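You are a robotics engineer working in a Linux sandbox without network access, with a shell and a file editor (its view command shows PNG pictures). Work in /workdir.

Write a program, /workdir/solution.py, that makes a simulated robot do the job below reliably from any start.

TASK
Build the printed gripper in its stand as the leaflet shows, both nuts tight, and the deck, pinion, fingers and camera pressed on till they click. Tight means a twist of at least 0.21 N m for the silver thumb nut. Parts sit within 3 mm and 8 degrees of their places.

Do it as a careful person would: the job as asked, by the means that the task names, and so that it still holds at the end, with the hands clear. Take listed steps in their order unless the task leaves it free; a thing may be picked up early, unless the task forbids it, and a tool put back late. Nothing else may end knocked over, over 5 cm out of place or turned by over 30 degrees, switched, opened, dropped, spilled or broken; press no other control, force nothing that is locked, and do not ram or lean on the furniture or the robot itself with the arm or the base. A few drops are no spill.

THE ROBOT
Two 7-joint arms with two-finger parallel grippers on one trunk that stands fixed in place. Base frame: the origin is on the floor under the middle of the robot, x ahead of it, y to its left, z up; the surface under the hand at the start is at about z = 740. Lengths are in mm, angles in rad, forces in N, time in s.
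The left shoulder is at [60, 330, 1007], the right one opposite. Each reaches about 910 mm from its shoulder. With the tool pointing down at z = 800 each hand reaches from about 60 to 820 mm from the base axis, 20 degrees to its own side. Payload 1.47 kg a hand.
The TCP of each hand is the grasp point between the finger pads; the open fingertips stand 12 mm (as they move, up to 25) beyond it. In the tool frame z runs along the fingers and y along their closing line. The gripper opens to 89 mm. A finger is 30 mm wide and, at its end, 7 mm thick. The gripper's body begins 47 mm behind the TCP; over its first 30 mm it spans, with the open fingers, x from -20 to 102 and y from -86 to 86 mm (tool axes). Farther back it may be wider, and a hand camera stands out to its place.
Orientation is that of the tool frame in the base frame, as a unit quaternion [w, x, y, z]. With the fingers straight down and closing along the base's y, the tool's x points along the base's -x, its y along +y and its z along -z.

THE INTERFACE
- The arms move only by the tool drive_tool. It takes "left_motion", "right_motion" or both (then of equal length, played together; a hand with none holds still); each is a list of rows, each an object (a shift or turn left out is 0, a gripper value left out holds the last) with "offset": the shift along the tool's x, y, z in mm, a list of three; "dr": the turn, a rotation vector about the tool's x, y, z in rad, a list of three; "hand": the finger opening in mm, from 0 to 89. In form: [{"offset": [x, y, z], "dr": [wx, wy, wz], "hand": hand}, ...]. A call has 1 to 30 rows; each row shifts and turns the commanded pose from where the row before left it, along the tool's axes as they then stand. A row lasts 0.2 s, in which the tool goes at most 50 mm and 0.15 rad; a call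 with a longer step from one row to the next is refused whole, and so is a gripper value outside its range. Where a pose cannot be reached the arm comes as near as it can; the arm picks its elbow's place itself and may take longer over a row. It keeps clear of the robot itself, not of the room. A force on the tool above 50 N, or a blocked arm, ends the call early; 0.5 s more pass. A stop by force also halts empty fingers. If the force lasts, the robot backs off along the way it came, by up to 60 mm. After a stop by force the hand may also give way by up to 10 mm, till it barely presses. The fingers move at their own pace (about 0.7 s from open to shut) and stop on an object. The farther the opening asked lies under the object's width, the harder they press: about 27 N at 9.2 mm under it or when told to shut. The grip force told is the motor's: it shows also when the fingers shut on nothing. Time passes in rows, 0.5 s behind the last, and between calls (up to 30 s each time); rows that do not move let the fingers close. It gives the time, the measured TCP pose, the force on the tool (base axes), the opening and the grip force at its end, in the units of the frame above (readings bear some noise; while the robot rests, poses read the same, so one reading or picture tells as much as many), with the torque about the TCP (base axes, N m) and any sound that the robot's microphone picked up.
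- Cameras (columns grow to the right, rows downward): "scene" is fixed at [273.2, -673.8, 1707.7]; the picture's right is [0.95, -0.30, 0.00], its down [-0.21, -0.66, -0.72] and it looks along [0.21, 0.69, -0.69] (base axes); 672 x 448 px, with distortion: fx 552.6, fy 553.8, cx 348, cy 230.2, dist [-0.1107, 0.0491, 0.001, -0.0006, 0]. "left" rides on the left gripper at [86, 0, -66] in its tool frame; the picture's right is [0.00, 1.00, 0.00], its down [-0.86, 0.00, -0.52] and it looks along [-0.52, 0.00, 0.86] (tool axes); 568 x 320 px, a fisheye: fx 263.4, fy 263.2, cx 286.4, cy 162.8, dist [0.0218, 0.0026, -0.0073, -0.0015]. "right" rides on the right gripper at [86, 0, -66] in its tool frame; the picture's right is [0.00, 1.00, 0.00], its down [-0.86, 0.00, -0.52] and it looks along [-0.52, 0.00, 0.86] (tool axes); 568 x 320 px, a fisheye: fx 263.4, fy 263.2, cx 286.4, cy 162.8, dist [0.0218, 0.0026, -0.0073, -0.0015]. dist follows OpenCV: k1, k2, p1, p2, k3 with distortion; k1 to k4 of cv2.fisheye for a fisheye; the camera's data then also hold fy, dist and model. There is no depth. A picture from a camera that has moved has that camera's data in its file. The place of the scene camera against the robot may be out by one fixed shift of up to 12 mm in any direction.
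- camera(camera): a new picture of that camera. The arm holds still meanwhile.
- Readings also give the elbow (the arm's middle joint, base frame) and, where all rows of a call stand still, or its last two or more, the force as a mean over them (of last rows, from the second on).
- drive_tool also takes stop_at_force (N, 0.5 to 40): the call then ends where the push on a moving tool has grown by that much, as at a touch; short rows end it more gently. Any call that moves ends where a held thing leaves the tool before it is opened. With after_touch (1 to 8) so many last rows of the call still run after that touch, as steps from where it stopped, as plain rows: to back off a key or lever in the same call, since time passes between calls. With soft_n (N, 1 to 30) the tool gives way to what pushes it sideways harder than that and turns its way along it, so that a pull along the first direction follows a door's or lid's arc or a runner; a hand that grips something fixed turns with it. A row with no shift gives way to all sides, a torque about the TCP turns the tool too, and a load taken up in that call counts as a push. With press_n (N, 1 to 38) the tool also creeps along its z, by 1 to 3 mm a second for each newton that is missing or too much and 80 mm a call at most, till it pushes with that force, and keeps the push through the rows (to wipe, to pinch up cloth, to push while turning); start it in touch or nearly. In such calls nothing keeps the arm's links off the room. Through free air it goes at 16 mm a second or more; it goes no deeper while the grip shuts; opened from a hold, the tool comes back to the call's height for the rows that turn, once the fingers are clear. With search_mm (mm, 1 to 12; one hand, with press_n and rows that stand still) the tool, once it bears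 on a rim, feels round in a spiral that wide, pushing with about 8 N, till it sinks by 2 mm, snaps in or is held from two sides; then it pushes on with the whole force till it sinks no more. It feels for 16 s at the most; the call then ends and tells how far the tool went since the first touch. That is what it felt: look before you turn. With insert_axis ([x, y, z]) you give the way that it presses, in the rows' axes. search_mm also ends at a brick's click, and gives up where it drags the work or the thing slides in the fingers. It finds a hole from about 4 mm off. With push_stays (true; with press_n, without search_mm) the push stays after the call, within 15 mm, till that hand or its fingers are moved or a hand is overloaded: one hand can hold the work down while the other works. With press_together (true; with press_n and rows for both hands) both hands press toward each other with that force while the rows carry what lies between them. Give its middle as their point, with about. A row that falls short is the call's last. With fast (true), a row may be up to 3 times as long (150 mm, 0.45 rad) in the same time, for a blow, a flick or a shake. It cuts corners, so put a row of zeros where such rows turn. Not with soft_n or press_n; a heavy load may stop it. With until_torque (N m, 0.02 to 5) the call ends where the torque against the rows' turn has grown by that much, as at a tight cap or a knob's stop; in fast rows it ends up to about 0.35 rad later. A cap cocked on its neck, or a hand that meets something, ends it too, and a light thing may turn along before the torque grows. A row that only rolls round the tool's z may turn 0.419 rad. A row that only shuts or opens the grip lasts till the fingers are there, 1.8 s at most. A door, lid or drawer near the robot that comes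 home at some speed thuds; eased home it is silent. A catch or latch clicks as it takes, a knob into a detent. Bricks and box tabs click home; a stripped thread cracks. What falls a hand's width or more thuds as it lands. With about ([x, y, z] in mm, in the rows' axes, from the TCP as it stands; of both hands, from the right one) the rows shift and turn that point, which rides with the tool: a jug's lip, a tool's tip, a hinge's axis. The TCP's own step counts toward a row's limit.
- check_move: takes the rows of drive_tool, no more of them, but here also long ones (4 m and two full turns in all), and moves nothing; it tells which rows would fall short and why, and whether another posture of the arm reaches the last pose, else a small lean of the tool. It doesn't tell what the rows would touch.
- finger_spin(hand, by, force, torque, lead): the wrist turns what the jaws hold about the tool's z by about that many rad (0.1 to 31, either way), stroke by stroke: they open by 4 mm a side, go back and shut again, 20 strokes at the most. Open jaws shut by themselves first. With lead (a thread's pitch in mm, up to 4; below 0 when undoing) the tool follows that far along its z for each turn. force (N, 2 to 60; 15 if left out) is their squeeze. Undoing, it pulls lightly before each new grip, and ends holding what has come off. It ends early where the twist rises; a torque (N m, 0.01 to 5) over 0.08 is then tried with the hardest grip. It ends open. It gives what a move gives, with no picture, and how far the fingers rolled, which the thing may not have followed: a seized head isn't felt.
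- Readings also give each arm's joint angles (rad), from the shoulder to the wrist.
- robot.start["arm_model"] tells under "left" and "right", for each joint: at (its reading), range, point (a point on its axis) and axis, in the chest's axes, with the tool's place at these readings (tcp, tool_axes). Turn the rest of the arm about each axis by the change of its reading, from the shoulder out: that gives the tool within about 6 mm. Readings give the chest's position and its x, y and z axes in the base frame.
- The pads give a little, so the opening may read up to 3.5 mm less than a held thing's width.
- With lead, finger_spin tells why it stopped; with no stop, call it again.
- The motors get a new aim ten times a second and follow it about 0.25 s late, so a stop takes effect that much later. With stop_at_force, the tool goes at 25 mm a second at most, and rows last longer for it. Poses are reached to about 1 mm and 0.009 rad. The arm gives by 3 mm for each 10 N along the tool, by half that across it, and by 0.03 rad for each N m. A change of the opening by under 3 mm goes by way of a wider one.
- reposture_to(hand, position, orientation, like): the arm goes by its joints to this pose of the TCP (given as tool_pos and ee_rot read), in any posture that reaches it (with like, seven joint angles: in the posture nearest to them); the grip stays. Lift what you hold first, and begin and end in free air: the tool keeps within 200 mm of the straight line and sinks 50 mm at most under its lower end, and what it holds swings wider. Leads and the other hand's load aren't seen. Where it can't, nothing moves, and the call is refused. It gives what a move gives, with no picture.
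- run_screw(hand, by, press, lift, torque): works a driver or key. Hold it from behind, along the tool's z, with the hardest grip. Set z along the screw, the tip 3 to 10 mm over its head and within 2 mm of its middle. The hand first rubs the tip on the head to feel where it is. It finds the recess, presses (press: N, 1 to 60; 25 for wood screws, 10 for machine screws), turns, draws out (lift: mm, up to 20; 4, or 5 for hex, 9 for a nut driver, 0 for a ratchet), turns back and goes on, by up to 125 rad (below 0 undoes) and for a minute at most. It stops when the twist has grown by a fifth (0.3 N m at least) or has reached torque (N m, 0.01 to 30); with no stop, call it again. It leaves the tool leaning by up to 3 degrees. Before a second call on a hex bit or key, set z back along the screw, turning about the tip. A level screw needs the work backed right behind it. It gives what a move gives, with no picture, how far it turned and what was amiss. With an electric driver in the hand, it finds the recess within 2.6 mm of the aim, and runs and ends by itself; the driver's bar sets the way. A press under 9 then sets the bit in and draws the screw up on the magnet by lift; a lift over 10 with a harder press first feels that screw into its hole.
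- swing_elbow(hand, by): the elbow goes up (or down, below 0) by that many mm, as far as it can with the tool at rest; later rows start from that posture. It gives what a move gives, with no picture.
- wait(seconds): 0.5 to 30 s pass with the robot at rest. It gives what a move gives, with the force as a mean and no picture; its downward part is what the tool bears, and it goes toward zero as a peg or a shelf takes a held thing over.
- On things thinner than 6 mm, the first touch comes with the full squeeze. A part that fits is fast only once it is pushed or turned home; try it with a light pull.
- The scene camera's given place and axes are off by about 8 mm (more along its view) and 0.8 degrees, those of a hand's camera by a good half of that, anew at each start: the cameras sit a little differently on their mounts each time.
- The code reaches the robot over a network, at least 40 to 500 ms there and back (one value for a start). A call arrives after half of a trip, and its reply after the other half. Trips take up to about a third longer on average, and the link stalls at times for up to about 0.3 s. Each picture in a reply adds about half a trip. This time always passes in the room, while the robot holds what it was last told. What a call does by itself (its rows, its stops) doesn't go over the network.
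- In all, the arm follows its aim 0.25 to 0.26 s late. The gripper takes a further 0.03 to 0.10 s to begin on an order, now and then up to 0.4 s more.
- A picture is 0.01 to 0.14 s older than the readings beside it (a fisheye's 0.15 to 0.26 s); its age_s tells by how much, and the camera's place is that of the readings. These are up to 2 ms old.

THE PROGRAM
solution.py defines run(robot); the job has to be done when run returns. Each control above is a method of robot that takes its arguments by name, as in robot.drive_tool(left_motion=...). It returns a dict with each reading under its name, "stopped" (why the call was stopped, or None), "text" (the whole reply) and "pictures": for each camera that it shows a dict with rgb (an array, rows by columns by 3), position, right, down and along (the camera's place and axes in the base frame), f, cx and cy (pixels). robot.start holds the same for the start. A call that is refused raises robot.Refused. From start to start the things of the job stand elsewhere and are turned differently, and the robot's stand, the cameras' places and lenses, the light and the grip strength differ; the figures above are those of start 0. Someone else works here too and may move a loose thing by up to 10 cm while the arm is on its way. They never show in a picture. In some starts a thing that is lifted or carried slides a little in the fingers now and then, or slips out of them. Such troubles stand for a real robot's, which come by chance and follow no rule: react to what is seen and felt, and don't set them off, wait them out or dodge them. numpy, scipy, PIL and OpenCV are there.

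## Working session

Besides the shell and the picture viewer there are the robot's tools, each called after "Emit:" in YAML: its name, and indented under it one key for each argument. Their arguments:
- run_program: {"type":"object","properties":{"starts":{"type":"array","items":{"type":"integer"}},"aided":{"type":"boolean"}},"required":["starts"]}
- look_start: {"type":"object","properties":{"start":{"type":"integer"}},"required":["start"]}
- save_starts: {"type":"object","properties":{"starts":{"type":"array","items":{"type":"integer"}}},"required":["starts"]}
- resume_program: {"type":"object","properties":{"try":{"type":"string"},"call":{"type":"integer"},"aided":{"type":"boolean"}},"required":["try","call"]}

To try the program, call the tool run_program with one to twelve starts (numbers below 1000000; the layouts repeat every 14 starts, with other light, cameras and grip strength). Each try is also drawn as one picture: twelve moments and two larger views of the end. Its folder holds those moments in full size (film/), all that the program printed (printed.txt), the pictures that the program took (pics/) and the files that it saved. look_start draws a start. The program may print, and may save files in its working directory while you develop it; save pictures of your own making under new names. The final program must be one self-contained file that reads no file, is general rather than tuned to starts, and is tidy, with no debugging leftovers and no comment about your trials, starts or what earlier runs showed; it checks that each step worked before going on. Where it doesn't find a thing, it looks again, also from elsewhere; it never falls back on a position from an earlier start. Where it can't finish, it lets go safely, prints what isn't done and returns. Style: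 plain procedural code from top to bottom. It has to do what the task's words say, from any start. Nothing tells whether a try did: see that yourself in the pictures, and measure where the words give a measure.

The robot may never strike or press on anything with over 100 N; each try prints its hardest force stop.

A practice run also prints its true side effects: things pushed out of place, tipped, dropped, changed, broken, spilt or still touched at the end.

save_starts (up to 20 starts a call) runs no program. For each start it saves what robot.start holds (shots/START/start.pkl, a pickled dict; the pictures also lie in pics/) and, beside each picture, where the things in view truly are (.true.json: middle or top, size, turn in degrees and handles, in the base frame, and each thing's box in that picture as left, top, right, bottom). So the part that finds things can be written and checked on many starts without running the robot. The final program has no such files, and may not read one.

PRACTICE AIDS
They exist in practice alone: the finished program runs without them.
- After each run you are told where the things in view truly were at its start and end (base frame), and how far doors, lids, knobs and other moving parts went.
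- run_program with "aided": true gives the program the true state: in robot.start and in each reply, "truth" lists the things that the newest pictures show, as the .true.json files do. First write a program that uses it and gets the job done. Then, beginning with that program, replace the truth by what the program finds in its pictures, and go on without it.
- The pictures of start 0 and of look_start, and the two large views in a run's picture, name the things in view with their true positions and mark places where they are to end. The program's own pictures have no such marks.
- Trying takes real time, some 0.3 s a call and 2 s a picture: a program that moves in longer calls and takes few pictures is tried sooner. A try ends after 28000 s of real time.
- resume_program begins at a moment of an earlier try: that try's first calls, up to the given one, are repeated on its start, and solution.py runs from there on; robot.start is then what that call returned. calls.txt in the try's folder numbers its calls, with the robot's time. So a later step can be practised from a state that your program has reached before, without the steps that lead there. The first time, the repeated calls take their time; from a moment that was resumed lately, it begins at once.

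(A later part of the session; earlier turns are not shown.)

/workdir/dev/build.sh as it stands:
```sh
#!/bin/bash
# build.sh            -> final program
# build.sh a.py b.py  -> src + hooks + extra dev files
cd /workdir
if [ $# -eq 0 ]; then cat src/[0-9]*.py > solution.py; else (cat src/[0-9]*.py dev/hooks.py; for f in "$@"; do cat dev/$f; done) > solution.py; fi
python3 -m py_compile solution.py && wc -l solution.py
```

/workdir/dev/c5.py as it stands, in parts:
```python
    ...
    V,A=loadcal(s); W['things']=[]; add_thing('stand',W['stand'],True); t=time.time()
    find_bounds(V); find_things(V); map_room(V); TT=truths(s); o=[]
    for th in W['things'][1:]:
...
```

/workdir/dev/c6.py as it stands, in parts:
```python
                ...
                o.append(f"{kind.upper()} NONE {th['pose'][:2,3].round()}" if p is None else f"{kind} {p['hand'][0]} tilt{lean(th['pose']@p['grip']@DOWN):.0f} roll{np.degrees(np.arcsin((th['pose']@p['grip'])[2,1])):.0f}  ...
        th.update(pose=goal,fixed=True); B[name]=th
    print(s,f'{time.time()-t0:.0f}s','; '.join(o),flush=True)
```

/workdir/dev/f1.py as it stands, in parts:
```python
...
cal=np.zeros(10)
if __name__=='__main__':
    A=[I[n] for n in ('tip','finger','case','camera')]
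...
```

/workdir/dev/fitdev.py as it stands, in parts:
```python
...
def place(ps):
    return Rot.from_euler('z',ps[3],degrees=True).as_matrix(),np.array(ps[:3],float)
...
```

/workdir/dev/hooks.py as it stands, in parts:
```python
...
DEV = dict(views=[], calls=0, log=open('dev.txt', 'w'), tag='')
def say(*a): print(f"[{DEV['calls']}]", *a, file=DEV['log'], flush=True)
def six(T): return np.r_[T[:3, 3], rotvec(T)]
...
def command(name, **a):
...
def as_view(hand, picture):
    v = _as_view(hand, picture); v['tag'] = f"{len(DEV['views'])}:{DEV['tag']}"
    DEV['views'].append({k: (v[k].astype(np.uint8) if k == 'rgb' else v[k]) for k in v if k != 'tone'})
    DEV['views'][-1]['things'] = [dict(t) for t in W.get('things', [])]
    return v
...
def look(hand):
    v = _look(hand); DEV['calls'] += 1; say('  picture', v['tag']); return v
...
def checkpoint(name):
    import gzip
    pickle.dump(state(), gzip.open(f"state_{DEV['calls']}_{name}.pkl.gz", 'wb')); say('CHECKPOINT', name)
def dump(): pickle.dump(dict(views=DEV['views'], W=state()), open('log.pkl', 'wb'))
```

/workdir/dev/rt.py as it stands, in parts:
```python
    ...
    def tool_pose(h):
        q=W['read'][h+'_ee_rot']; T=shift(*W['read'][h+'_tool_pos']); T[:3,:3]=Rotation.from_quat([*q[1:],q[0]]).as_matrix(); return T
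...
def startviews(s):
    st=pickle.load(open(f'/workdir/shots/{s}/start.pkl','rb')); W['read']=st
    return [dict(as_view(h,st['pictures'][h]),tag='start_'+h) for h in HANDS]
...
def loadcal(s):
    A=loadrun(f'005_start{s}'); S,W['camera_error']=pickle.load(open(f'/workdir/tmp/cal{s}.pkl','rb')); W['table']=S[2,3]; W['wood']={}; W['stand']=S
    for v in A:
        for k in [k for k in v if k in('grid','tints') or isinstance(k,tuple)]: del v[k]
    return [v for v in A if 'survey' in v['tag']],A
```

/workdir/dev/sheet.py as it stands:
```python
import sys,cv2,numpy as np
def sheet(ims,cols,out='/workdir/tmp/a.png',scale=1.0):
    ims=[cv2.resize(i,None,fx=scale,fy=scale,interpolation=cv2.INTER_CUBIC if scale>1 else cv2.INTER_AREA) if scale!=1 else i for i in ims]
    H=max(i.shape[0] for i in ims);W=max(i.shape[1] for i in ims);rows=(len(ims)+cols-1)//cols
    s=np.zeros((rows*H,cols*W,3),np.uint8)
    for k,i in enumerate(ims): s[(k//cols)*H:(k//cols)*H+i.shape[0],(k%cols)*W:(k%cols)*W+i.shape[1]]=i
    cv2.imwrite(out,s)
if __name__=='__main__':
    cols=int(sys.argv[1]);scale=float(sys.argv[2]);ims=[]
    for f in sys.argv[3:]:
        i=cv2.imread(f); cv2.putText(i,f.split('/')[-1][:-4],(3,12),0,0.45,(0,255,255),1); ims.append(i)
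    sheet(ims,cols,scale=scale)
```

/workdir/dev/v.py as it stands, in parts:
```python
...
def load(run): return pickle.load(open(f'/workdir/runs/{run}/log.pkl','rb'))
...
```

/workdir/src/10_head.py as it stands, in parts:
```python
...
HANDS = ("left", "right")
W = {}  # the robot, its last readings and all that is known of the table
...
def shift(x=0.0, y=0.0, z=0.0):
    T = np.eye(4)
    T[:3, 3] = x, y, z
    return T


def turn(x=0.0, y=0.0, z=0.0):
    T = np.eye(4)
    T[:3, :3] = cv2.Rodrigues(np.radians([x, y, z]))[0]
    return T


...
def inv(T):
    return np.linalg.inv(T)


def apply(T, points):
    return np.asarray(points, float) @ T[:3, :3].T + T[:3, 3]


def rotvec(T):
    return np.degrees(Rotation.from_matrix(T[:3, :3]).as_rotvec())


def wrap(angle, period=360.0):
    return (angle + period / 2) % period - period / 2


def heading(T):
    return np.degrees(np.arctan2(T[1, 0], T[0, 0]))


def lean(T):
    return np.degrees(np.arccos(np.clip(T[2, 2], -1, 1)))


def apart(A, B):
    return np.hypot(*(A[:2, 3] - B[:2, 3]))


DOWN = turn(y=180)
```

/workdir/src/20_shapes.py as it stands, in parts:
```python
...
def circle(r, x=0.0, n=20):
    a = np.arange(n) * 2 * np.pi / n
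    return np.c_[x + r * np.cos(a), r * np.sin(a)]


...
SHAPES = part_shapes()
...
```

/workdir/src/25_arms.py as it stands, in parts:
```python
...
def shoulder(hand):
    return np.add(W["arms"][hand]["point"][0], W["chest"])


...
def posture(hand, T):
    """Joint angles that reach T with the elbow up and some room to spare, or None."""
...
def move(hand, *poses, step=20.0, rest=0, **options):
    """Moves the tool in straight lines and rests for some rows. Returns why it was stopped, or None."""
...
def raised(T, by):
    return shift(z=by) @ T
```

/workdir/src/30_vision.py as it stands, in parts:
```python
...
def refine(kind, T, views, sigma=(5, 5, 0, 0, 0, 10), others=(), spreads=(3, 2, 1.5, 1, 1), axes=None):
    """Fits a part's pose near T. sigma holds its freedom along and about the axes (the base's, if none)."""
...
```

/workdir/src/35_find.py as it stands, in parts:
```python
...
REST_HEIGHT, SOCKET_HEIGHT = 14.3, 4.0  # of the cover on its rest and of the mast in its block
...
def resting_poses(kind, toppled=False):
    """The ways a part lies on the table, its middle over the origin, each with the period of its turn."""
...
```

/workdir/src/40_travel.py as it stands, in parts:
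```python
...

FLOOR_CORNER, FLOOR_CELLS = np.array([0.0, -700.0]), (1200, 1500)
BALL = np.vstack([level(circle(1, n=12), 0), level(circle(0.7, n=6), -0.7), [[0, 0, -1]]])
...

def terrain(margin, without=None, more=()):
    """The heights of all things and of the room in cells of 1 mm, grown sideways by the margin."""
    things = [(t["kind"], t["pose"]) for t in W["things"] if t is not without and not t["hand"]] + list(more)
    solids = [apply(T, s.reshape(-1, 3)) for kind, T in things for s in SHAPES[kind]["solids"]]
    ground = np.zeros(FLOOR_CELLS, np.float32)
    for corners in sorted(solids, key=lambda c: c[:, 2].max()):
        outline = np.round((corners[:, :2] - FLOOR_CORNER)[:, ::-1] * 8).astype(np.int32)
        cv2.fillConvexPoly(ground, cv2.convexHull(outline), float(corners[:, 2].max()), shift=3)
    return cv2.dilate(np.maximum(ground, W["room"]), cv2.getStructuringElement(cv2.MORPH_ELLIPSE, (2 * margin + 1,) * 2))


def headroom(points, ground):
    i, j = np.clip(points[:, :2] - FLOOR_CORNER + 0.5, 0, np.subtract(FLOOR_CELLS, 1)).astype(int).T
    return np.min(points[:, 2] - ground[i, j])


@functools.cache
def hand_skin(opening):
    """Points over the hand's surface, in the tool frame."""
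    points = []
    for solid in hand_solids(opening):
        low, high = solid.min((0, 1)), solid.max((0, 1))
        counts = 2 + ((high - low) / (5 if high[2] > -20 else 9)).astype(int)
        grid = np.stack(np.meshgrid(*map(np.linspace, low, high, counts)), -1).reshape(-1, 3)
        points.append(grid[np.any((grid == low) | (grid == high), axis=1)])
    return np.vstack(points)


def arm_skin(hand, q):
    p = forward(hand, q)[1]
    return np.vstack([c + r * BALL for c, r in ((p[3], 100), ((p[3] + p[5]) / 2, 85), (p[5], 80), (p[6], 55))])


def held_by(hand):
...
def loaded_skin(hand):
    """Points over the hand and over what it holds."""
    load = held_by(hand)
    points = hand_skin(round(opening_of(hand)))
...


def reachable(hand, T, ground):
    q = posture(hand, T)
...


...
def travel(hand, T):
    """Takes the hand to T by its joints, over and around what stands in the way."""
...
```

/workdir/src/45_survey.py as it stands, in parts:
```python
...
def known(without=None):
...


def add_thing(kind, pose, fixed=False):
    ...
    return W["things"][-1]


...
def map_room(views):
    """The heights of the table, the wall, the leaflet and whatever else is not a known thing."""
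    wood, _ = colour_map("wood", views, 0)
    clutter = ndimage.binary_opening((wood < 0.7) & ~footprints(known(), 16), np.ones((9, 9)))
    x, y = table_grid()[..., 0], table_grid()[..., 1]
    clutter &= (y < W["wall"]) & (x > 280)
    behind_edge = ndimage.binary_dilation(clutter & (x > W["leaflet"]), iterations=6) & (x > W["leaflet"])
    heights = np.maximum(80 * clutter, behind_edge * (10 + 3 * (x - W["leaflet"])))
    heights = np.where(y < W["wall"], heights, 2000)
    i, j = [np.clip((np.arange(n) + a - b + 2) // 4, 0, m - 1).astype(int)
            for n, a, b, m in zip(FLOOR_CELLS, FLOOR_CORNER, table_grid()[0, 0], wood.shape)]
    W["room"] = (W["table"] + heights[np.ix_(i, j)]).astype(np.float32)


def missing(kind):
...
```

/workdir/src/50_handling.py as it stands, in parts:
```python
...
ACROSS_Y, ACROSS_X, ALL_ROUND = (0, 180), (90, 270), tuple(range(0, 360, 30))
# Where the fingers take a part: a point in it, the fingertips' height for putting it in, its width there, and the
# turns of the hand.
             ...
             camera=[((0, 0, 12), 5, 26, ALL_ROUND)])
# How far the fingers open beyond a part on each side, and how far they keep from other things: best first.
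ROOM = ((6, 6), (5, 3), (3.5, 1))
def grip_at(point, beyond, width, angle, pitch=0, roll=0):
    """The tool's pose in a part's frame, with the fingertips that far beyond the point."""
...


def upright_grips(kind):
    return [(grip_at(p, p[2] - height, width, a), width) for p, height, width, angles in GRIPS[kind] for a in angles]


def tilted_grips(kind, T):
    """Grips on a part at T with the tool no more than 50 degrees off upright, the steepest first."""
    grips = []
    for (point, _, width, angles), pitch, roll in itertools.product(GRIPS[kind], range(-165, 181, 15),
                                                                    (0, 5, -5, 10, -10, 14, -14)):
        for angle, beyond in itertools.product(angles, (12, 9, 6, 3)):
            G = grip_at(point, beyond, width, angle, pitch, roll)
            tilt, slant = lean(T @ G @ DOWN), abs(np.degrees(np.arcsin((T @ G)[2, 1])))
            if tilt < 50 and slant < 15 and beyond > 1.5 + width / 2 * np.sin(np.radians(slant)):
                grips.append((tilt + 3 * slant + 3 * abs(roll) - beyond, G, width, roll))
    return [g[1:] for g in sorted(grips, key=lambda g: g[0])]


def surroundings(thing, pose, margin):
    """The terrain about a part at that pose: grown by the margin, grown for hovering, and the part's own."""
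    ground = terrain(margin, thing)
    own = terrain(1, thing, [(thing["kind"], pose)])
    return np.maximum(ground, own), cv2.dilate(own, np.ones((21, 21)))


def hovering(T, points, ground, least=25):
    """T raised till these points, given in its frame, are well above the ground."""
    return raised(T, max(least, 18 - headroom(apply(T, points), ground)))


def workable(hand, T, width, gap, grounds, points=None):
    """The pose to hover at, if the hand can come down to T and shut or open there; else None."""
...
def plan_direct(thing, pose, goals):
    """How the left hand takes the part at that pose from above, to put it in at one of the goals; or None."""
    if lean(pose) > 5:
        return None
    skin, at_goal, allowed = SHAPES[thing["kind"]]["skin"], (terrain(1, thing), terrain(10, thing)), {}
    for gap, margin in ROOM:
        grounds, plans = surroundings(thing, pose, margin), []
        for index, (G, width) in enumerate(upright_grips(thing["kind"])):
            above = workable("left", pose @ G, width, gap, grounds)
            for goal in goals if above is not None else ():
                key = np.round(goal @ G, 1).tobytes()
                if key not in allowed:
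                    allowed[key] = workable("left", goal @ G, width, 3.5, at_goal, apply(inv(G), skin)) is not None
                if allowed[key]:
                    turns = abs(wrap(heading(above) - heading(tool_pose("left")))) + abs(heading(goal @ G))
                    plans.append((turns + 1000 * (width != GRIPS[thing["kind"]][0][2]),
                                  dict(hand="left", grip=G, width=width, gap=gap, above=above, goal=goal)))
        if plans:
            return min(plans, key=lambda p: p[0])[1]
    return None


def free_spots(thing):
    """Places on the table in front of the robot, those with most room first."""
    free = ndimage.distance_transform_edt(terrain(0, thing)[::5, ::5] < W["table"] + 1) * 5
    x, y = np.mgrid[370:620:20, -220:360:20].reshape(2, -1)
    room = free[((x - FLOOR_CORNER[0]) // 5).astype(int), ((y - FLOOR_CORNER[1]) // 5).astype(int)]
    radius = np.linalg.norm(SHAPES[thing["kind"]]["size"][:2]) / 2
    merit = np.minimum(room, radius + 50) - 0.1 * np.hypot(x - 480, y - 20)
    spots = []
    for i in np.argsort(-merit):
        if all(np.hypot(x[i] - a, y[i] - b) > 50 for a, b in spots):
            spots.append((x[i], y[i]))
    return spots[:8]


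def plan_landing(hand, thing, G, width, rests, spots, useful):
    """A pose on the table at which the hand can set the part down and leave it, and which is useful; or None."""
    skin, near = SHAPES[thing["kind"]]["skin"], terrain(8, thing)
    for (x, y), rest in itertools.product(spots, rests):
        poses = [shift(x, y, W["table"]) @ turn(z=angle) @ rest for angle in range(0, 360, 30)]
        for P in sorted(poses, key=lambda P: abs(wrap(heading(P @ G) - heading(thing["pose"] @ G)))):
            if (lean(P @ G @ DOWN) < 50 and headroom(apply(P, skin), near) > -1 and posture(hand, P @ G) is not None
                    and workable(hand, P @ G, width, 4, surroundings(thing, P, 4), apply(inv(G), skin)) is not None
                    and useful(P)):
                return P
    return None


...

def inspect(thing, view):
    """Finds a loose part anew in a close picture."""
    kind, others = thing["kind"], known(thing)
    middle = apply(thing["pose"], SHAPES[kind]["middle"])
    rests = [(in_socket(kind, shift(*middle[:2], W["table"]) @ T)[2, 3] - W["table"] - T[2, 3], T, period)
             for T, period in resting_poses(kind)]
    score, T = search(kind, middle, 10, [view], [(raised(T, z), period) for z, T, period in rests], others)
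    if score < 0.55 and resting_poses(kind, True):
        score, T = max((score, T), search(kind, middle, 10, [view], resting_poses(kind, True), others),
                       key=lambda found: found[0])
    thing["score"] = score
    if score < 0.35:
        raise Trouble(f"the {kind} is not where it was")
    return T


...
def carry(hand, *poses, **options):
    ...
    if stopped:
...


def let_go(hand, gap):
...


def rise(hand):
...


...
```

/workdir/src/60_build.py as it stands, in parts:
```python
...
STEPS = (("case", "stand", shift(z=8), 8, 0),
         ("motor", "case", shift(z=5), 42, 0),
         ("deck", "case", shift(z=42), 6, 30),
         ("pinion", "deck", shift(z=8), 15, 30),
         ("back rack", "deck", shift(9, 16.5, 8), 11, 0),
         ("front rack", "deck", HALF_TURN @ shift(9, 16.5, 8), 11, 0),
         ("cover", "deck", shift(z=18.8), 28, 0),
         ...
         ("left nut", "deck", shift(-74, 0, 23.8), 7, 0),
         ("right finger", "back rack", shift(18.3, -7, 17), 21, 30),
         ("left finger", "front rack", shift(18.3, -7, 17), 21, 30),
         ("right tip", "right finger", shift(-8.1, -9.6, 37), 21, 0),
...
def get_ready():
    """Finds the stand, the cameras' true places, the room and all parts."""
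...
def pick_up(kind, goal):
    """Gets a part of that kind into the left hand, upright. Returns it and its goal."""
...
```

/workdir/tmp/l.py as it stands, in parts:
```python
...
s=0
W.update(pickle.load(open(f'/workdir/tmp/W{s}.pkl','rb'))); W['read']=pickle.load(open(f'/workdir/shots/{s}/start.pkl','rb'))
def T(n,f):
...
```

```bash
cd /workdir; python3 - <<'E'
p='src/40_travel.py'; s=open(p).read()
a=s.index("def terrain("); b=s.index("def headroom(")
s=s[:a]+'''@functools.cache
def grown_room(margin):
    return cv2.dilate(W["room"], np.ones((2 * margin + 1,) * 2))


def terrain(margin, without=None, more=()):
    """The heights of all things and of the room in cells of 1 mm, grown sideways by the margin."""
    things = [(kind, T, margin) for kind, T in known(without)] + list(more)
    solids = [(apply(T, s.reshape(-1, 3)), m) for kind, T, m in things for s in SHAPES[kind]["solids"]]
    ground = np.zeros(FLOOR_CELLS, np.float32)
    for corners, grow in sorted(solids, key=lambda s: s[0][:, 2].max()):
        outline = (corners[:, None, :2] + circle(grow - 0.3, n=8) - FLOOR_CORNER).reshape(-1, 2)[:, ::-1]
        cv2.fillConvexPoly(ground, cv2.convexHull(np.round(outline * 8).astype(np.int32)), corners[:, 2].max(), shift=3)
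    return np.maximum(ground, grown_room(margin), out=ground)


'''+s[b:]
s=s.replace("np.array([0.0, -700.0]), (1200, 1500)","np.array([100.0, -550.0]), (950, 1250)")
open(p,'w').write(s)
p='src/45_survey.py'; s=open(p).read()
s=s.replace("    W[\"room\"] = (W[\"table\"] + heights[np.ix_(i, j)]).astype(np.float32)\n","    W[\"room\"] = (W[\"table\"] + heights[np.ix_(i, j)]).astype(np.float32)\n    grown_room.cache_clear()\n")
open(p,'w').write(s)
p='src/50_handling.py'; s=open(p).read()
a=s.index("def surroundings("); b=s.index("def hovering(")
s=s[:a]+'''def surroundings(thing, pose, margin):
    """The terrain with the part at that pose: grown by the margin, and grown more for hovering."""
    return terrain(margin, thing, [(thing["kind"], pose, 1)]), terrain(10, thing, [(thing["kind"], pose, 10)])


'''+s[b:]
a=s.index("def plan_landing("); b=s.index("def inspect(")
s=s[:a]+'''def plan_landing(hand, thing, G, width, rest, useful):
    """A pose on the table at which the hand can set the part down and leave it, and which is useful; or None."""
    skin, grounds, tries = SHAPES[thing["kind"]]["skin"], (terrain(8, thing), terrain(10, thing)), 0
    for x, y in free_spots(thing):
        poses = [shift(x, y, W["table"]) @ turn(z=angle) @ rest for angle in range(0, 360, 30)]
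        for P in sorted(poses, key=lambda P: abs(wrap(heading(P @ G) - heading(thing["pose"] @ G)))):
            if (tries < 12 and headroom(apply(P, skin), grounds[0]) > -1
                    and workable(hand, P @ G, width, 4, grounds, apply(inv(G), skin)) is not None):
                if useful(P):
                    return P
                tries += 1
    return None


def plan_fetch(thing, useful):
    """How either hand takes the part as it lies and sets it down where it is of use; or None."""
    kind, pose = thing["kind"], thing["pose"]
    rest = resting_poses(kind)[0][0]
    hands = sorted(HANDS, key=lambda hand: np.linalg.norm(pose[:3, 3] - shoulder(hand)) - 60 * (hand == "left"))
    grips, tries = [g for g in tilted_grips(kind, pose) if lean(rest @ g[0] @ DOWN) < 50], 0
    for gap, margin in ROOM[1:]:
        grounds = surroundings(thing, pose, margin)
        for (G, width, roll), hand in itertools.product(grips, hands):
            release = rest @ G @ turn(x=-roll)
            spare = apply(release, hand_skin(round(width)))[:, 2].min() - 1
            above = workable(hand, pose @ G, width, gap, grounds) if (roll or spare > -0.3) and tries < 8 else None
            if above is not None:
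                release = inv(rest) @ raised(release, max(0, -spare))
                landing = plan_landing(hand, thing, release, width, rest, useful)
                if landing is not None:
                    return dict(hand=hand, grip=G, width=width, gap=gap, above=above, landing=landing,
                                release=landing @ release)
                tries += 1
    return None


'''+s[b:]
open(p,'w').write(s)
p='dev/c6.py'; s=open(p).read()
s=s.replace("; B={","; W['room']=W['room'][100:1050,150:1400].copy(); grown_room.cache_clear(); B={").replace("        th.update(","        print(s,name,o[-1:],round(time.time()-t,1),file=sys.stderr,flush=True)\n        th.update(")
open(p,'w').write(s)
E
cd dev; (timeout 200 python3 c6.py 0 > ../tmp/o0 2>../tmp/e0 & timeout 200 python3 c6.py 1 > ../tmp/o1 2>../tmp/e1; wait); cat ../tmp/o0 ../tmp/o1 | cut -c1-400; tail -3 ../tmp/e0
```

```text
0 37s RACK NONE [559.  37.]; cover l tilt10 roll-10 g5; MAST NONE [ 767. -107.]
2 33s motor l tilt15 roll0 g5; FINGER NONE [831. -85.]; MAST NONE [661.  83.]
4 41s RACK NONE [590.  23.]; cover l tilt5 roll-5 g5; tip r tilt0 roll0 g5; tip r tilt0 roll0 g5; MAST NONE [662. -66.]; camera l tilt0 roll0 g5
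6 31s COVER NONE [780. 110.]; finger gap5; MAST NONE [ 682. -164.]
8 40s deck gap5; pinion l tilt15 roll0 g5; COVER NONE [785. 216.]; nut l tilt0 roll0 g5; MAST NONE [715. -78.]
1 39s RACK NONE [655.  69.]; nut r tilt0 roll0 g5; FINGER NONE [ 516. -228.]; tip l tilt15 roll0 g5; MAST NONE [694. -92.]; camera gap5
3 39s COVER NONE [782.  95.]; nut r tilt0 roll0 g5; finger r tilt0 roll0 g5; MAST NONE [ 762. -112.]; camera r tilt0 roll0 g5
5 40s COVER NONE [789. 105.]; nut l tilt15 roll0 g5 6s; tip r tilt0 roll0 g5; tip r tilt0 roll0 g5; MAST NONE [ 796. -132.]
7 34s COVER NONE [785.  89.]; nut r tilt0 roll0 g5; finger gap5; FINGER NONE [693. 140.]; tip gap5; MAST NONE [ 757. -165.]
9 39s DECK NONE [724. 437.]; cover l tilt30 roll4 g5; finger r tilt15 roll0 g5; MAST NONE [ 756. -121.]
10 right tip ['finger l tilt15 roll0 g5'] 0.2
10 left tip ['finger l tilt15 roll0 g5'] 0.2
10 board ['finger l tilt15 roll0 g5'] 0.0
```

```bash
cd /workdir/dev; cat > c7.py <<'E'
from rt import *
import time,sys
def setup(s,upto):
    W.clear(); W.update(pickle.load(open(f'/workdir/tmp/W{s}.pkl','rb'))); W['read']=pickle.load(open(f'/workdir/shots/{s}/start.pkl','rb')); W['room']=W['room'][100:1050,150:1400].copy(); grown_room.cache_clear(); B={'stand':W['things'][0]}
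    for k,T in known():
        if k=='cover': add_thing('rest',raised(T,-REST_HEIGHT),True)
    for name,sup,off,depth,press in STEPS:
        kind=name.split()[-1]; goal=B[sup]['pose']@off; th=[t for t in W['things'] if t['kind']==kind and not t['fixed']][0]
        if name==upto: return th,goal
        th.update(pose=goal,fixed=True); B[name]=th
def why(hand,T,width,gap,grounds):
    P=hand_skin(round(width+2*gap)); Q=apply(T,P); i,j=np.clip(Q[:,:2]-FLOOR_CORNER+.5,0,np.subtract(FLOOR_CELLS,1)).astype(int).T; h=Q[:,2]-grounds[0][i,j]; k=h.argmin()
    if h[k]<.5: return f'hand {h[k]:.0f} at {P[k].round()}'
    if apply(T,hand_skin(round(width)))[:,2].min()<W['table']+.7: return 'table'
    ab=hovering(T,P,grounds[1])
    for n,U in (('grasp',T),('above',ab)):
        q=posture(hand,U)
        if q is None: return n+' ik'+f' {U[2,3]-T[2,3]:.0f}'
        if not reachable(hand,U,grounds[0]): return n+' arm'
    return 'ok'
if __name__=='__main__':
  import collections
  for s,name in ((0,'mast'),(0,'back rack'),(0,'front rack'),(1,'right finger'),(1,'left finger'),(2,'right finger'),(2,'left finger'),(7,'left finger'),(6,'cover'),(8,'cover'),(9,'deck')):
    th,goal=setup(s,name); k=th['kind']
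    print(s,name,th['pose'][:2,3].round(),heading(th['pose']).round()); print('  goal',[why('left',goal@G,w,3.5,(terrain(1,th),terrain(10,th))) for G,w in upright_grips(k)])
    g=surroundings(th,th['pose'],1); print('  src',[why('left',th['pose']@G,w,3.5,g) for G,w in upright_grips(k)])
    for h in HANDS: print('  ',h,collections.Counter(why(h,th['pose']@G,w,3.5,g)[:9] for G,w,r in tilted_grips(k,th['pose'])).most_common(6))
E
timeout 300 python3 c7.py | cut -c1-260
```

```text
0 mast [ 767. -107.] 13.0
  goal ['hand -4 at [16. 16. 25.]', 'hand -4 at [-16. -16.  25.]', 'hand -4 at [-16.  16.  25.]', 'hand -4 at [ 16. -16.  25.]']
  src ['grasp ik 0', 'grasp ik 0', 'grasp ik 0', 'grasp ik 0']
   left [('grasp ik ', 448), ('ok', 58), ('hand -25 ', 33), ('hand -31 ', 18), ('hand -24 ', 14), ('hand -1 a', 13)]
   right [('grasp ik ', 311), ('ok', 175), ('hand -25 ', 33), ('above ik ', 20), ('hand -31 ', 18), ('hand -24 ', 14)]
0 back rack [486.  85.] 2.0
  goal ['ok', 'ok', 'ok', 'ok']
  src ['ok', 'ok', 'ok', 'ok']
   left [('ok', 218), ('hand -1 a', 62), ('hand -2 a', 61), ('hand -3 a', 35), ('hand -4 a', 32), ('hand 0 at', 29)]
   right [('ok', 218), ('hand -1 a', 62), ('hand -2 a', 61), ('hand -3 a', 35), ('hand -4 a', 32), ('hand 0 at', 29)]
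0 front rack [559.  37.] 9.0
  goal ['ok', 'ok', 'ok', 'ok']
  src ['hand -53 at [-16.  14.  25.]', 'hand -53 at [  7. -14.  25.]', 'hand -53 at [-16. -16.  25.]', 'hand -53 at [16. 10. 25.]']
   left [('hand -54 ', 76), ('hand -55 ', 66), ('hand -56 ', 63), ('hand -53 ', 46), ('hand -51 ', 42), ('hand -49 ', 40)]
   right [('hand -54 ', 76), ('hand -55 ', 66), ('hand -56 ', 63), ('hand -53 ', 46), ('hand -51 ', 42), ('hand -49 ', 40)]
1 right finger [446. 200.] 71.0
  goal ['ok', 'ok']
  src ['ok', 'ok']
   left [('hand -4 a', 23), ('ok', 22), ('hand -6 a', 21), ('hand -1 a', 16), ('hand -20 ', 12), ('hand -29 ', 12)]
   right [('hand -4 a', 23), ('hand -6 a', 21), ('ok', 16), ('hand -1 a', 16), ('hand -20 ', 12), ('hand -29 ', 12)]
1 left finger [ 516. -228.] -154.0
  goal ['ok', 'ok']
  src ['hand -18 at [ -8.  58. -33.]', 'hand -18 at [ -8. -71. -33.]']
   left [('hand -56 ', 14), ('hand -50 ', 12), ('hand -61 ', 12), ('hand -63 ', 12), ('hand -43 ', 10), ('hand -40 ', 10)]
   right [('hand -56 ', 14), ('hand -50 ', 12), ('hand -61 ', 12), ('hand -63 ', 12), ('hand -43 ', 10), ('hand -40 ', 10)]
2 right finger [831. -85.] 171.0
  goal ['ok', 'ok']
  src ['hand -214 at [109. -14. -61.]', 'hand -40 at [-57.  25. -79.]']
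   left [('hand -4 a', 10), ('hand -6 a', 9), ('hand -9 a', 7), ('hand -1 a', 6), ('hand -26 ', 6), ('hand -7 a', 5)]
   right [('hand -4 a', 10), ('hand -6 a', 9), ('hand -9 a', 7), ('hand -1 a', 6), ('hand -26 ', 6), ('hand -7 a', 5)]
2 left finger [368. -20.] 2.0
  goal ['ok', 'ok']
  src ['ok', 'ok']
   left [('hand -4 a', 23), ('hand -6 a', 23), ('ok', 22), ('hand -1 a', 14), ('hand -18 ', 12), ('hand -31 ', 12)]
   right [('hand -4 a', 23), ('hand -6 a', 23), ('ok', 22), ('hand -1 a', 14), ('hand -18 ', 12), ('hand -31 ', 12)]
7 left finger [693. 140.] -107.0
  goal ['ok', 'ok']
  src ['hand -13 at [ -8. -51. -24.]', 'hand -13 at [ -8.  51. -24.]']
   left [('hand -33 ', 22), ('hand -18 ', 16), ('hand -36 ', 14), ('hand -37 ', 12), ('hand -21 ', 10), ('hand -24 ', 10)]
   right [('hand -33 ', 22), ('hand -18 ', 16), ('hand -36 ', 14), ('hand -37 ', 12), ('hand -21 ', 10), ('hand -24 ', 10)]
6 cover [780. 110.] 91.0
  goal ['ok', 'ok']
  src ['hand -7 at [ -8. -80. -36.]', 'hand -7 at [ -8.  67. -36.]']
   left [('hand -27 ', 16), ('hand -24 ', 16), ('hand -21 ', 12), ('hand -16 ', 10), ('hand -10 ', 10), ('hand -20 ', 10)]
   right [('hand -27 ', 16), ('hand -24 ', 16), ('hand -21 ', 12), ('hand -16 ', 10), ('hand -10 ', 10), ('hand -20 ', 10)]
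8 cover [785. 216.] 89.0
  goal ['ok', 'ok']
  src ['hand -16 at [ -8. -60. -27.]', 'hand -16 at [ -8.  60. -27.]']
   left [('hand -29 ', 14), ('hand -26 ', 14), ('hand -20 ', 12), ('hand -24 ', 12), ('hand -25 ', 10), ('hand -23 ', 10)]
   right [('hand -29 ', 14), ('hand -26 ', 14), ('hand -20 ', 12), ('hand -24 ', 12), ('hand -25 ', 10), ('hand -23 ', 10)]
9 deck [724. 437.] 19.0
  goal ['ok', 'ok', 'ok', 'ok']
  src ['hand -1986 at [-9. 43. 12.]', 'hand -1986 at [  9. -43.  12.]', 'hand -1938 at [ -8.  74. -36.]', 'hand -1938 at [ -8. -80. -36.]']
   left [('hand -199', 107), ('hand -198', 103), ('hand -194', 64), ('hand -195', 60), ('hand -196', 50), ('hand -193', 46)]
   right [('hand -199', 107), ('hand -198', 103), ('hand -194', 64), ('hand -195', 60), ('hand -196', 50), ('hand -193', 46)]
```

```bash
cd /workdir; python3 - <<'E'
p='src/50_handling.py'; s=open(p).read()
a=s.index("# Where the fingers take"); b=s.index("# How far the fingers open")
s=s[:a]+'''# Where the fingers take a part: a point in it, its width there, the turns of the hand, and the fingertips' height
# for putting it in (None for a grip that only serves to fetch it).
GRIPS = dict(case=[((0, 0, 30), 56, ACROSS_X, 22), ((-23, 0, 32), 44, ACROSS_Y, None)],
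             motor=[((0, 0, 22), 35.2, ACROSS_Y + ACROSS_X, 15)],
             deck=[((x, 0, 11), 54, ACROSS_Y, 4) for x in (41, -41)] + [((x, 0, 11), 54, ACROSS_Y, None) for x in (66, -66)]
             + [((0, -46, 10), 22, ACROSS_X, None), ((0, 45, 10), 46, ACROSS_X, None)],
             pinion=[((0, 0, 17), 16.2, ALL_ROUND, 12.5)],
             rack=[((21.15, 2.4, 26), 8.2, ACROSS_Y, 16), ((21.15, 2.4, 26), 11.7, ACROSS_X, 16),
                   ((-8, 0, 7), 12.8, ACROSS_Y, None)],
             cover=[((0, 0, 3), 54, ACROSS_Y, 0.8)] + [((x, 0, 3), 54, ACROSS_Y, None) for x in (35, -35)],
             nut=[((0, 0, 17), 27.2, ALL_ROUND, 10)],
             finger=[((0, 0, 11), 35, ACROSS_Y, 4), ((0, 0, 11), 26, ACROSS_X, None),
                     ((-8.1, -9.6, 46), 15.8, ACROSS_Y, None), ((-8.1, -9.6, 46), 9.8, ACROSS_X, None)],
             tip=[((0, 0, 15), 22.7, ACROSS_Y, 8), ((0, 0, 15), 16.8, ACROSS_X, 8)],
             board=[((0, y, 30), 36, ACROSS_X, 24) for y in (9, -9)] + [((0, 0, 25), 36, ACROSS_X, None)],
             mast=[((0, y, 40), 12, ACROSS_X, 36) for y in (7, -7)] + [((x, 0, 40), 12, ACROSS_Y, 36) for x in (7, -7)],
             camera=[((0, 0, 12), 26, ALL_ROUND, 5)])
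'''+s[b:]
s=s.replace("    return [(grip_at(p, p[2] - height, width, a), width) for p, height, width, angles in GRIPS[kind] for a in angles]",
"    return [(grip_at(point, point[2] - height, width, angle), width)\n            for point, width, angles, height in GRIPS[kind] if height is not None for angle in angles]")
s=s.replace("for (point, _, width, angles), pitch, roll in","for (point, width, angles, _), pitch, roll in").replace('GRIPS[thing["kind"]][0][2]','GRIPS[thing["kind"]][0][1]')
s=s.replace("tilt + 3 * slant + 3 * abs(roll) - beyond,","tilt + 3 * slant + 3 * abs(roll) - 2 * beyond + 0.2 * lever,")
s=s.replace("        for angle, beyond in itertools","        lever = np.linalg.norm((point - SHAPES[kind][\"middle\"])[:2])\n        for angle, beyond in itertools")
s=s.replace('''    free = ndimage.distance_transform_edt(terrain(0, thing)[::5, ::5] < W["table"] + 1) * 5''','''    ground = terrain(1, thing, [("deck", W["stand"], 30)])
    free = ndimage.distance_transform_edt(ground[::5, ::5] < W["table"] + 1) * 5''')
open(p,'w').write(s)
p='src/45_survey.py'; s=open(p).read()
a=s.index("    behind_edge ="); b=s.index("    heights = np.where(y <")
s=s[:a]+'''    runs, _ = ndimage.label(wood[np.searchsorted(x[:, 0], W["leaflet"] + 8)] < 0.5)
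    span = ndimage.binary_dilation(runs == runs[np.searchsorted(y[0], W["stand"][1, 3])], iterations=5)
    beyond = x - W["leaflet"] - np.where(span, 0, 90)
    heights = np.maximum(80 * (clutter & ~(span & (beyond > -30))), (beyond > -3) * (10 + 2.7 * beyond))
'''+s[b:]
open(p,'w').write(s)
for p in ('dev/c6.py','dev/c7.py'):
    s=open(p).read()
    s=s.replace("W.clear(); W.update(pickle.load(open(f'/workdir/tmp/W{s}.pkl','rb')));","V,A=loadcal(s); W.update(pickle.load(open(f'/workdir/tmp/W{s}.pkl','rb')));").replace("W['room']=W['room'][100:1050,150:1400].copy(); grown_room.cache_clear();","map_room(V);")
    open(p,'w').write(s)
E
cd dev; (timeout 400 python3 c6.py 0 > ../tmp/o0 2>../tmp/e0 & timeout 400 python3 c6.py 1 > ../tmp/o1 2>../tmp/e1; wait); cat ../tmp/o0 ../tmp/o1 | cut -c1-400; tail -1 ../tmp/e0
```

```text
0 7s rack l tilt0 roll0 g5; cover l tilt5 roll-5 g5; mast r tilt15 roll0 g5
2 5s motor l tilt15 roll0 g5; finger r tilt30 roll0 g5
4 8s rack l tilt0 roll0 g5; cover l tilt5 roll-5 g5; tip r tilt0 roll0 g5; tip r tilt0 roll0 g5; camera l tilt0 roll0 g5
6 5s cover l tilt16 roll5 g5; finger gap5; mast r tilt0 roll0 g5
8 9s deck gap5; pinion l tilt15 roll0 g5; cover l tilt5 roll-5 g5; nut l tilt0 roll0 g5; mast r tilt0 roll0 g5
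10 9s pinion l tilt15 roll0 g5; nut l tilt30 roll0 g5; finger l tilt15 roll0 g5; mast r tilt0 roll0 g5; camera gap3.5
1 9s rack l tilt0 roll0 g5; nut r tilt0 roll0 g5; finger r tilt0 roll0 g5; tip l tilt15 roll0 g5; mast r tilt0 roll0 g5; camera gap5
3 10s cover l tilt16 roll5 g5; nut r tilt0 roll0 g5; finger r tilt0 roll0 g5; mast r tilt15 roll0 g5; camera r tilt0 roll0 g5
5 11s cover l tilt10 roll-10 g5; nut l tilt15 roll0 g5 5s; tip r tilt0 roll0 g5; tip r tilt0 roll0 g5; mast r tilt15 roll0 g5
7 10s cover l tilt10 roll-10 g5; nut r tilt0 roll0 g5; finger gap5; finger l tilt0 roll0 g5; tip gap5; mast r tilt0 roll0 g5
9 9s deck l tilt0 roll0 g5; finger r tilt15 roll0 g5; mast r tilt15 roll0 g5
11 17s RACK NONE [653.  29.]; COVER NONE [800. 100.]; nut r tilt15 roll0 g5 3s; nut r tilt0 roll0 g5; finger r tilt15 roll0 g5; mast r tilt30 roll0 g5
10 camera ['camera gap3.5'] 0.2
```

```bash
cd /workdir; cat >> src/60_build.py <<'E'


def settle(hand, T):
    """Brings the tool to T as exactly as the arm allows."""
    for _ in range(3):
        error = inv(T) @ tool_pose(hand)
        if np.abs(error[:2, 3]).max() < 0.3 and np.abs(rotvec(error)).max() < 0.3:
            return
        carry(hand, T, rest=1)


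def held_pose(thing, view):
    """The pose of the held part in the tool's frame, as the picture shows it, and how well it fits."""
    tool = view["tool"]
    T, support = refine(thing["kind"], tool @ thing["in_hand"], [view], (3, 0.5, 3, 0.5, 5, 0.5), axes=tool)
    return inv(tool) @ T, support


def press(hand, force, rows=8, **options):
    return command("drive_tool", **{hand + "_motion": [dict(offset=[0, 0, 0])] * rows}, press_n=force, **options)


def put_in(thing, goal, support, depth, force):
    """Puts the part that the left hand holds in its place."""
    hand, kind = "left", thing["kind"]
    on_support = inv(support["pose"]) @ goal
    travel(hand, hovering(goal @ inv(thing["in_hand"]), loaded_skin(hand), terrain(10)))
    view = look(hand)
    before, now = held_pose(thing, thing["first"]), held_pose(thing, view)
    say(kind, 'in hand', six(thing["in_hand"]), thing['support'], 'first', six(before[0] @ inv(thing["in_hand"])), before[1], 'now', six(now[0] @ inv(thing["in_hand"])), now[1])
    others = known(support) + [(kind, view["tool"] @ thing["in_hand"])]
    T, s = refine(support["kind"], support["pose"], [view], (0.5, 0.5, 0, 0, 0, 0.5), others, (1.5, 1, 1))
    say('support', support['kind'], six(inv(support["pose"]) @ T), s)
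    T = support["pose"] @ on_support @ inv(thing["in_hand"])
    carry(hand, raised(T, depth + 5), step=10, rest=1)
    settle(hand, raised(T, depth + 5))
    move(hand, raised(T, -4), step=max(1.0, (depth + 9) / 29), stop_at_force=5)
    say('lowered', six(inv(goal) @ tool_pose(hand) @ thing["in_hand"]))
    if tool_pose(hand)[2, 3] > T[2, 3] + 3 and not force:
        press(hand, 12, search_mm=4)
        say('searched', six(inv(goal) @ tool_pose(hand) @ thing["in_hand"]))
    if force:
        for f in (10, 20, force):
            press(hand, f)
            say('pressed', f, six(inv(goal) @ tool_pose(hand) @ thing["in_hand"]))
    let_go(hand, 3.5)
    rise(hand)
    view = look(hand)
    T, s = refine(kind, thing["pose"], [view], (1, 1, 0, 0, 0, 2), known(thing))
    U, s2 = refine(kind, thing["pose"], [view], (1, 1, 3, 2, 2, 2), known(thing))
    say('placed', six(inv(goal) @ T), s, 'free', six(inv(goal) @ U), s2)
    thing.update(pose=T, fixed=True)


def start_up(robot):
    W.update(robot=robot, read=robot.start, arms=robot.start["arm_model"], chest=np.array(robot.start["chest position"]),
             table=740.0, mount={}, wood={}, camera_error={hand: np.eye(4) for hand in HANDS}, things=[], built={},
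             at_work=None, room=np.full(FLOOR_CELLS, 805.0, np.float32))
    for hand in HANDS:
        as_view(hand, robot.start["pictures"][hand])


def build_step(name, on, offset, depth, force):
    support = W["built"][on]
    thing, goal = pick_up(name.split()[-1], support["pose"] @ offset)
    put_in(thing, goal, support, depth, force)
    W["built"][name] = thing
E
cat >> dev/hooks.py <<'E'
def resume(robot, path):
    import gzip
    W.update(pickle.load(gzip.open(path, 'rb')), robot=robot, read=robot.start); W['room'] = W['room'].astype(np.float32)
    DEV['calls'] = int(path.split('state_')[1].split('_')[0])
def told(kind):
    S = inv(W['stand'])
    for t in DEV.get('truth', []):
        if t['name'].split()[-1] == kind: say('   truth', kind, apply(S, t['centre']).round(1), 'yaw', wrap(t['yaw'] - heading(W['stand'])).round(), 'tilt', t['tilt'], t['foot_top_z'])
def wrapped(name):
    f = globals()[name]
    def g(*a, **k):
        t = time.process_time(); r = f(*a, **k)
        if name.startswith('plan'):
            if r and 'landing' in r or time.process_time() - t > 3: say(name, a[0]['kind'], f'{time.process_time() - t:.1f}s', r and {k: (six(v).round() if isinstance(v, np.ndarray) else v) for k, v in r.items()})
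        elif name == 'inspect': say('inspect', a[0]['kind'], round(a[0]['score'], 2), six(r).round(1), 'moved', round(apart(r, a[0]['pose']), 1))
        return r
    globals()[name] = g
for _n in ('plan_fetch', 'inspect'): wrapped(_n)
E
cat > dev/x2.py <<'E'
RESUME = None
LAST = 'front rack'
def run(robot):
    import traceback
    try:
        if RESUME: resume(robot, RESUME)
        else:
            start_up(robot); DEV['tag'] = 'ready'; get_ready(); checkpoint('ready')
        for step in STEPS:
            if step[0] in W['built']: continue
            DEV['tag'] = step[0]; say('=====', step[0])
            build_step(*step); told(step[0].split()[-1]); checkpoint(step[0].replace(' ', ''))
            if step[0] == LAST: break
    except Exception:
        print(traceback.format_exc()[-700:])
    dump()
E
dev/build.sh x2.py
```

```text
1318 solution.py
```

Emit:
run_program:
  starts: [3,6]
  aided: true

```text
start 3: the program ran to its end; ended at 155 s after 80 calls; force stops 0; side effects: none; picture: runs/006_start3/film.png
truly, at the start (base frame, mm): motor case middle [478.0, -11.0, 764.0], turned -84.0 degrees; stepper motor middle [599.0, -37.0, 770.0], turned -49.0 degrees; deck cover middle [782.0, 93.0, 756.0], turned -90.0 degrees; camera mast middle [761.0, -113.0, 773.0], turned -112.0 degrees; driver board middle [677.0, -9.0, 746.0], turned 172.0 degrees; toothed rack middle [503.0, 385.0, 759.0], turned -58.0 degrees; rubber tip middle [526.0, 82.0, 752.0], turned 95.0 degrees; toothed rack middle [396.0, 202.0, 759.0], turned 173.0 degrees; rubber tip middle [698.0, 89.0, 752.0], turned 5.0 degrees; slide deck middle [733.0, 333.0, 755.0], turned -112.0 degrees; pinion middle [438.0, 339.0, 751.0], turned 173.0 degrees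; wrist camera middle [763.0, -239.0, 753.0], turned -26.0 degrees; gripper finger middle [626.0, -117.0, 769.0], turned -153.0 degrees; silver thumb nut middle [468.0, 179.0, 751.0], turned -130.0 degrees; gripper finger middle [492.0, 286.0, 769.0], turned 176.0 degrees; silver thumb nut middle [664.0, -183.0, 751.0], turned -66.0 degrees
truly, at the end (base frame, mm): motor case middle [605.0, 141.0, 772.0], turned -90.0 degrees; stepper motor middle [599.0, -37.0, 770.0], turned -49.0 degrees; deck cover middle [782.0, 93.0, 756.0], turned -90.0 degrees; camera mast middle [761.0, -113.0, 773.0], turned -112.0 degrees; driver board middle [677.0, -9.0, 746.0], turned 172.0 degrees; rubber tip middle [526.0, 82.0, 752.0], turned 95.0 degrees; toothed rack middle [396.0, 202.0, 759.0], turned 173.0 degrees; rubber tip middle [698.0, 89.0, 752.0], turned 5.0 degrees; wrist camera middle [763.0, -239.0, 753.0], turned -26.0 degrees; gripper finger middle [626.0, -117.0, 769.0], turned -153.0 degrees; silver thumb nut middle [468.0, 179.0, 751.0], turned -130.0 degrees; silver thumb nut middle [664.0, -183.0, 751.0], turned -66.0 degrees; parts block middle [773.0, -85.0, 746.0], turned -112.0 degrees; cover rest middle [782.0, 93.0, 747.0], turned -90.0 degrees; address label middle [576.0, -285.0, 815.0], turned -90.0 degrees; label feeder middle [616.0, -285.0, 777.0], turned -90.0 degrees
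Traceback (most recent call last):
  File "solution.py", line 1314, in run
    build_step(*step); told(step[0].split()[-1]); checkpoint(step[0].replace(' ', ''))
    ~~~~~~~~~~^^^^^^^
  File "solution.py", line 1251, in build_step
    thing, goal = pick_up(name.split()[-1], support["pose"] @ offset)
                  ~~~~~~~^^^^^^^^^^^^^^^^^^^^^^^^^^^^^^^^^^^^^^^^^^^^
  File "solution.py", line 1180, in pick_up
    raise Trouble(f"no hand can take the {kind} as it lies")
<run_path>.Trouble: no hand can take the motor as it lies

start 6: the program ran to its end; ended at 162 s after 86 calls; force stops 0; side effects: none; picture: runs/006_start6/film.png
truly, at the start (base frame, mm): motor case middle [391.0, 235.0, 764.0], turned -72.0 degrees; stepper motor middle [644.0, 313.0, 770.0], turned 17.0 degrees; deck cover middle [779.0, 110.0, 756.0], turned -89.0 degrees; camera mast middle [680.0, -163.0, 773.0], turned -70.0 degrees; driver board middle [422.0, -63.0, 746.0], turned -56.0 degrees; toothed rack middle [539.0, 349.0, 759.0], turned 126.0 degrees; rubber tip middle [361.0, -63.0, 752.0], turned 179.0 degrees; toothed rack middle [714.0, 61.0, 759.0], turned 66.0 degrees; rubber tip middle [526.0, -14.0, 752.0], turned -88.0 degrees; slide deck middle [758.0, 370.0, 755.0], turned 113.0 degrees; pinion middle [449.0, 134.0, 751.0], turned -59.0 degrees; wrist camera middle [494.0, -118.0, 753.0], turned -5.0 degrees; gripper finger middle [576.0, -4.0, 769.0], turned 121.0 degrees; silver thumb nut middle [547.0, -100.0, 751.0], turned 139.0 degrees; gripper finger middle [373.0, 2.0, 769.0], turned -148.0 degrees; silver thumb nut middle [508.0, 211.0, 751.0], turned 98.0 degrees
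truly, at the end (base frame, mm): motor case middle [605.0, 141.0, 772.0], turned -90.0 degrees; stepper motor middle [644.0, 313.0, 770.0], turned 17.0 degrees; deck cover middle [779.0, 110.0, 756.0], turned -89.0 degrees; camera mast middle [680.0, -163.0, 773.0], turned -70.0 degrees; driver board middle [422.0, -63.0, 746.0], turned -56.0 degrees; toothed rack middle [539.0, 349.0, 759.0], turned 126.0 degrees; rubber tip middle [361.0, -63.0, 752.0], turned 179.0 degrees; toothed rack middle [714.0, 61.0, 759.0], turned 66.0 degrees; rubber tip middle [526.0, -14.0, 752.0], turned -88.0 degrees; slide deck middle [758.0, 370.0, 755.0], turned 113.0 degrees; pinion middle [449.0, 134.0, 751.0], turned -59.0 degrees; wrist camera middle [494.0, -118.0, 753.0], turned -5.0 degrees; gripper finger middle [576.0, -4.0, 769.0], turned 121.0 degrees; silver thumb nut middle [547.0, -100.0, 751.0], turned 139.0 degrees; gripper finger middle [373.0, 2.0, 769.0], turned -148.0 degrees; silver thumb nut middle [508.0, 211.0, 751.0], turned 98.0 degrees
Traceback (most recent call last):
  File "solution.py", line 1314, in run
    build_step(*step); told(step[0].split()[-1]); checkpoint(step[0].replace(' ', ''))
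    ~~~~~~~~~~^^^^^^^
  File "solution.py", line 1251, in build_step
    thing, goal = pick_up(name.split()[-1], support["pose"] @ offset)
                  ~~~~~~~^^^^^^^^^^^^^^^^^^^^^^^^^^^^^^^^^^^^^^^^^^^^
  File "solution.py", line 1180, in pick_up
    raise Trouble(f"no hand can take the {kind} as it lies")
<run_path>.Trouble: no hand can take the motor as it lies
```

```bash
cd /workdir; ls runs | tail -2; sed -n '/=====/,$p' runs/006_start3/dev.txt | cut -c1-250 | head -70
```

```text
006_start3
006_start6
[50] ===== case
[51]   drive_too l t=109.8 n=1  [330.5, 290.0, 999.6] F [-0.1, 0.4, 0.1] M [0.0, -0.03, 0.03] w 67.9 0.0  
[52]   reposture r t=112.8 n=0  [329.6, -399.9, 999.5] F [0.7, -0.2, 0.8] M [-0.01, -0.01, 0.01] w 88.8 0.0  
[53]   reposture l t=115.8 n=0  [478.9, -9.5, 825.7] F [-0.5, 0.6, 1.1] M [-0.01, -0.02, -0.01] w 67.9 0.0  
[55]   picture 18:case
[55] inspect case 0.6 [478.1 -10.  740.3   0.    0.  -84.2] moved 0.3
[56]   drive_too l t=120.0 n=1  [477.0, -9.8, 824.6] F [-0.4, -0.1, -0.8] M [0.03, -0.01, -0.03] w 67.9 0.0  
[57]   drive_too l t=122.9 n=11 {'stop_at_force': 8} [478.1, -11.2, 784.8] F [-0.3, -0.3, -1.0] M [0.03, 0.03, 0.02] w 67.9 0.1  
[58]   drive_too l t=124.0 n=1  [478.3, -11.1, 783.8] F [-0.1, -0.3, -0.3] M [0.02, 0.0, -0.02] w 55.9 25.5  
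[60]   picture 19:case
[61]   drive_too l t=126.9 n=3  [480.0, -7.9, 809.0] F [0.3, -0.4, -0.5] M [-0.01, 0.0, 0.01] w 55.9 25.1  
[62]   reposture l t=128.5 n=0  [606.1, 142.5, 910.1] F [-0.2, 0.3, -0.1] M [0.01, -0.04, -0.04] w 55.9 25.6  
[63]   reposture l t=129.6 n=0  [606.3, 143.1, 816.6] F [0.0, -0.4, -0.8] M [0.04, 0.0, 0.02] w 55.9 25.6  
[65]   picture 20:case
[65] case in hand [ -1.12   1.59  43.24 127.13 126.91   0.  ] 0.6087090233783683 first [ 0.    0.1  -0.3   0.28  0.41  0.28] 0.6509780389812827 now [-0.07  0.06 -0.25  0.11  0.48 -0.01] 0.6682899173496933
[65] support stand [ 0.04 -0.12  0.   -0.   -0.    0.02] 0.73676583590406
[66]   drive_too l t=132.6 n=3  [606.6, 142.2, 804.5] F [0.1, 0.3, -0.5] M [-0.01, 0.0, 0.0] w 55.9 25.0  
[67]   drive_too l t=133.7 n=2  [607.1, 143.6, 804.9] F [-0.3, -0.6, 0.1] M [-0.03, 0.04, 0.02] w 55.9 25.2  
[68]   drive_too l t=134.8 n=2  [605.2, 143.1, 804.8] F [0.3, -0.6, -0.2] M [0.01, -0.01, -0.03] w 55.9 25.0  
[69]   drive_too l t=135.9 n=2  [606.4, 142.7, 803.6] F [0.4, -0.3, -0.7] M [0.0, 0.02, -0.02] w 55.9 25.3  
[70]   drive_too l t=137.7 n=17 {'stop_at_force': 5} [606.6, 143.4, 799.8] F [0.3, 0.8, 0.1] M [-0.01, -0.05, 0.01] w 55.9 25.4 stopped in row 5 (left hand): the force on the tool changed by as much as was asked; the commanded pose now lies on the ro
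[70] lowered [-0.48  0.14  8.28 -0.14  0.09 -0.09]
[71]   drive_too l t=142.5 n=8 {'press_n': 12, 'search_mm': 4} [605.9, 140.6, 792.0] F [0.0, -0.8, 1.0] M [-0.02, 0.01, 0.01] w 55.9 25.0 stopped in row 8 (left hand): it sank and bears again, or is held from two sides; the commanded pose is now the 
[71] searched [ 2.49 -0.73  0.49 -0.37 -0.14 -0.09]
[72]   drive_too l t=143.6 n=1  [606.0, 140.6, 791.9] F [0.3, 0.4, 0.8] M [0.01, 0.01, 0.04] w 62.8 0.0  
[73]   drive_too l t=145.4 n=5  [606.2, 141.8, 835.1] F [-0.2, -0.5, -0.2] M [-0.03, -0.02, 0.04] w 62.8 0.1  
[75]   picture 21:case
[75] placed [ 1.99  0.46  0.49 -0.37 -0.14 -0.44] 0.32641128922688784 free [ 2.02  0.27 -0.15  0.17 -0.11 -0.22] 0.3316132090403166
[75]    truth case [ 0.6 -0.4 31.7] yaw -0.0 tilt 0 [748.0, 796.0]
[75] CHECKPOINT case
[75] ===== motor
[76]   drive_too l t=150.3 n=1  [606.0, 141.5, 834.9] F [-0.4, -0.3, 1.0] M [-0.01, -0.01, 0.01] w 46.7 0.0  
[77]   reposture l t=152.4 n=0  [599.6, -35.7, 909.4] F [1.0, -0.2, -0.4] M [0.0, 0.0, 0.02] w 46.7 0.0  
[78]   reposture l t=153.6 n=0  [599.7, -35.3, 815.4] F [-0.1, 0.4, -0.8] M [0.02, -0.01, -0.02] w 46.7 0.1  
[80]   picture 22:motor
[80] inspect motor 0.39 [586.3 -23.4 757.9  86.1  30.7  30.7] moved 17.7
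```

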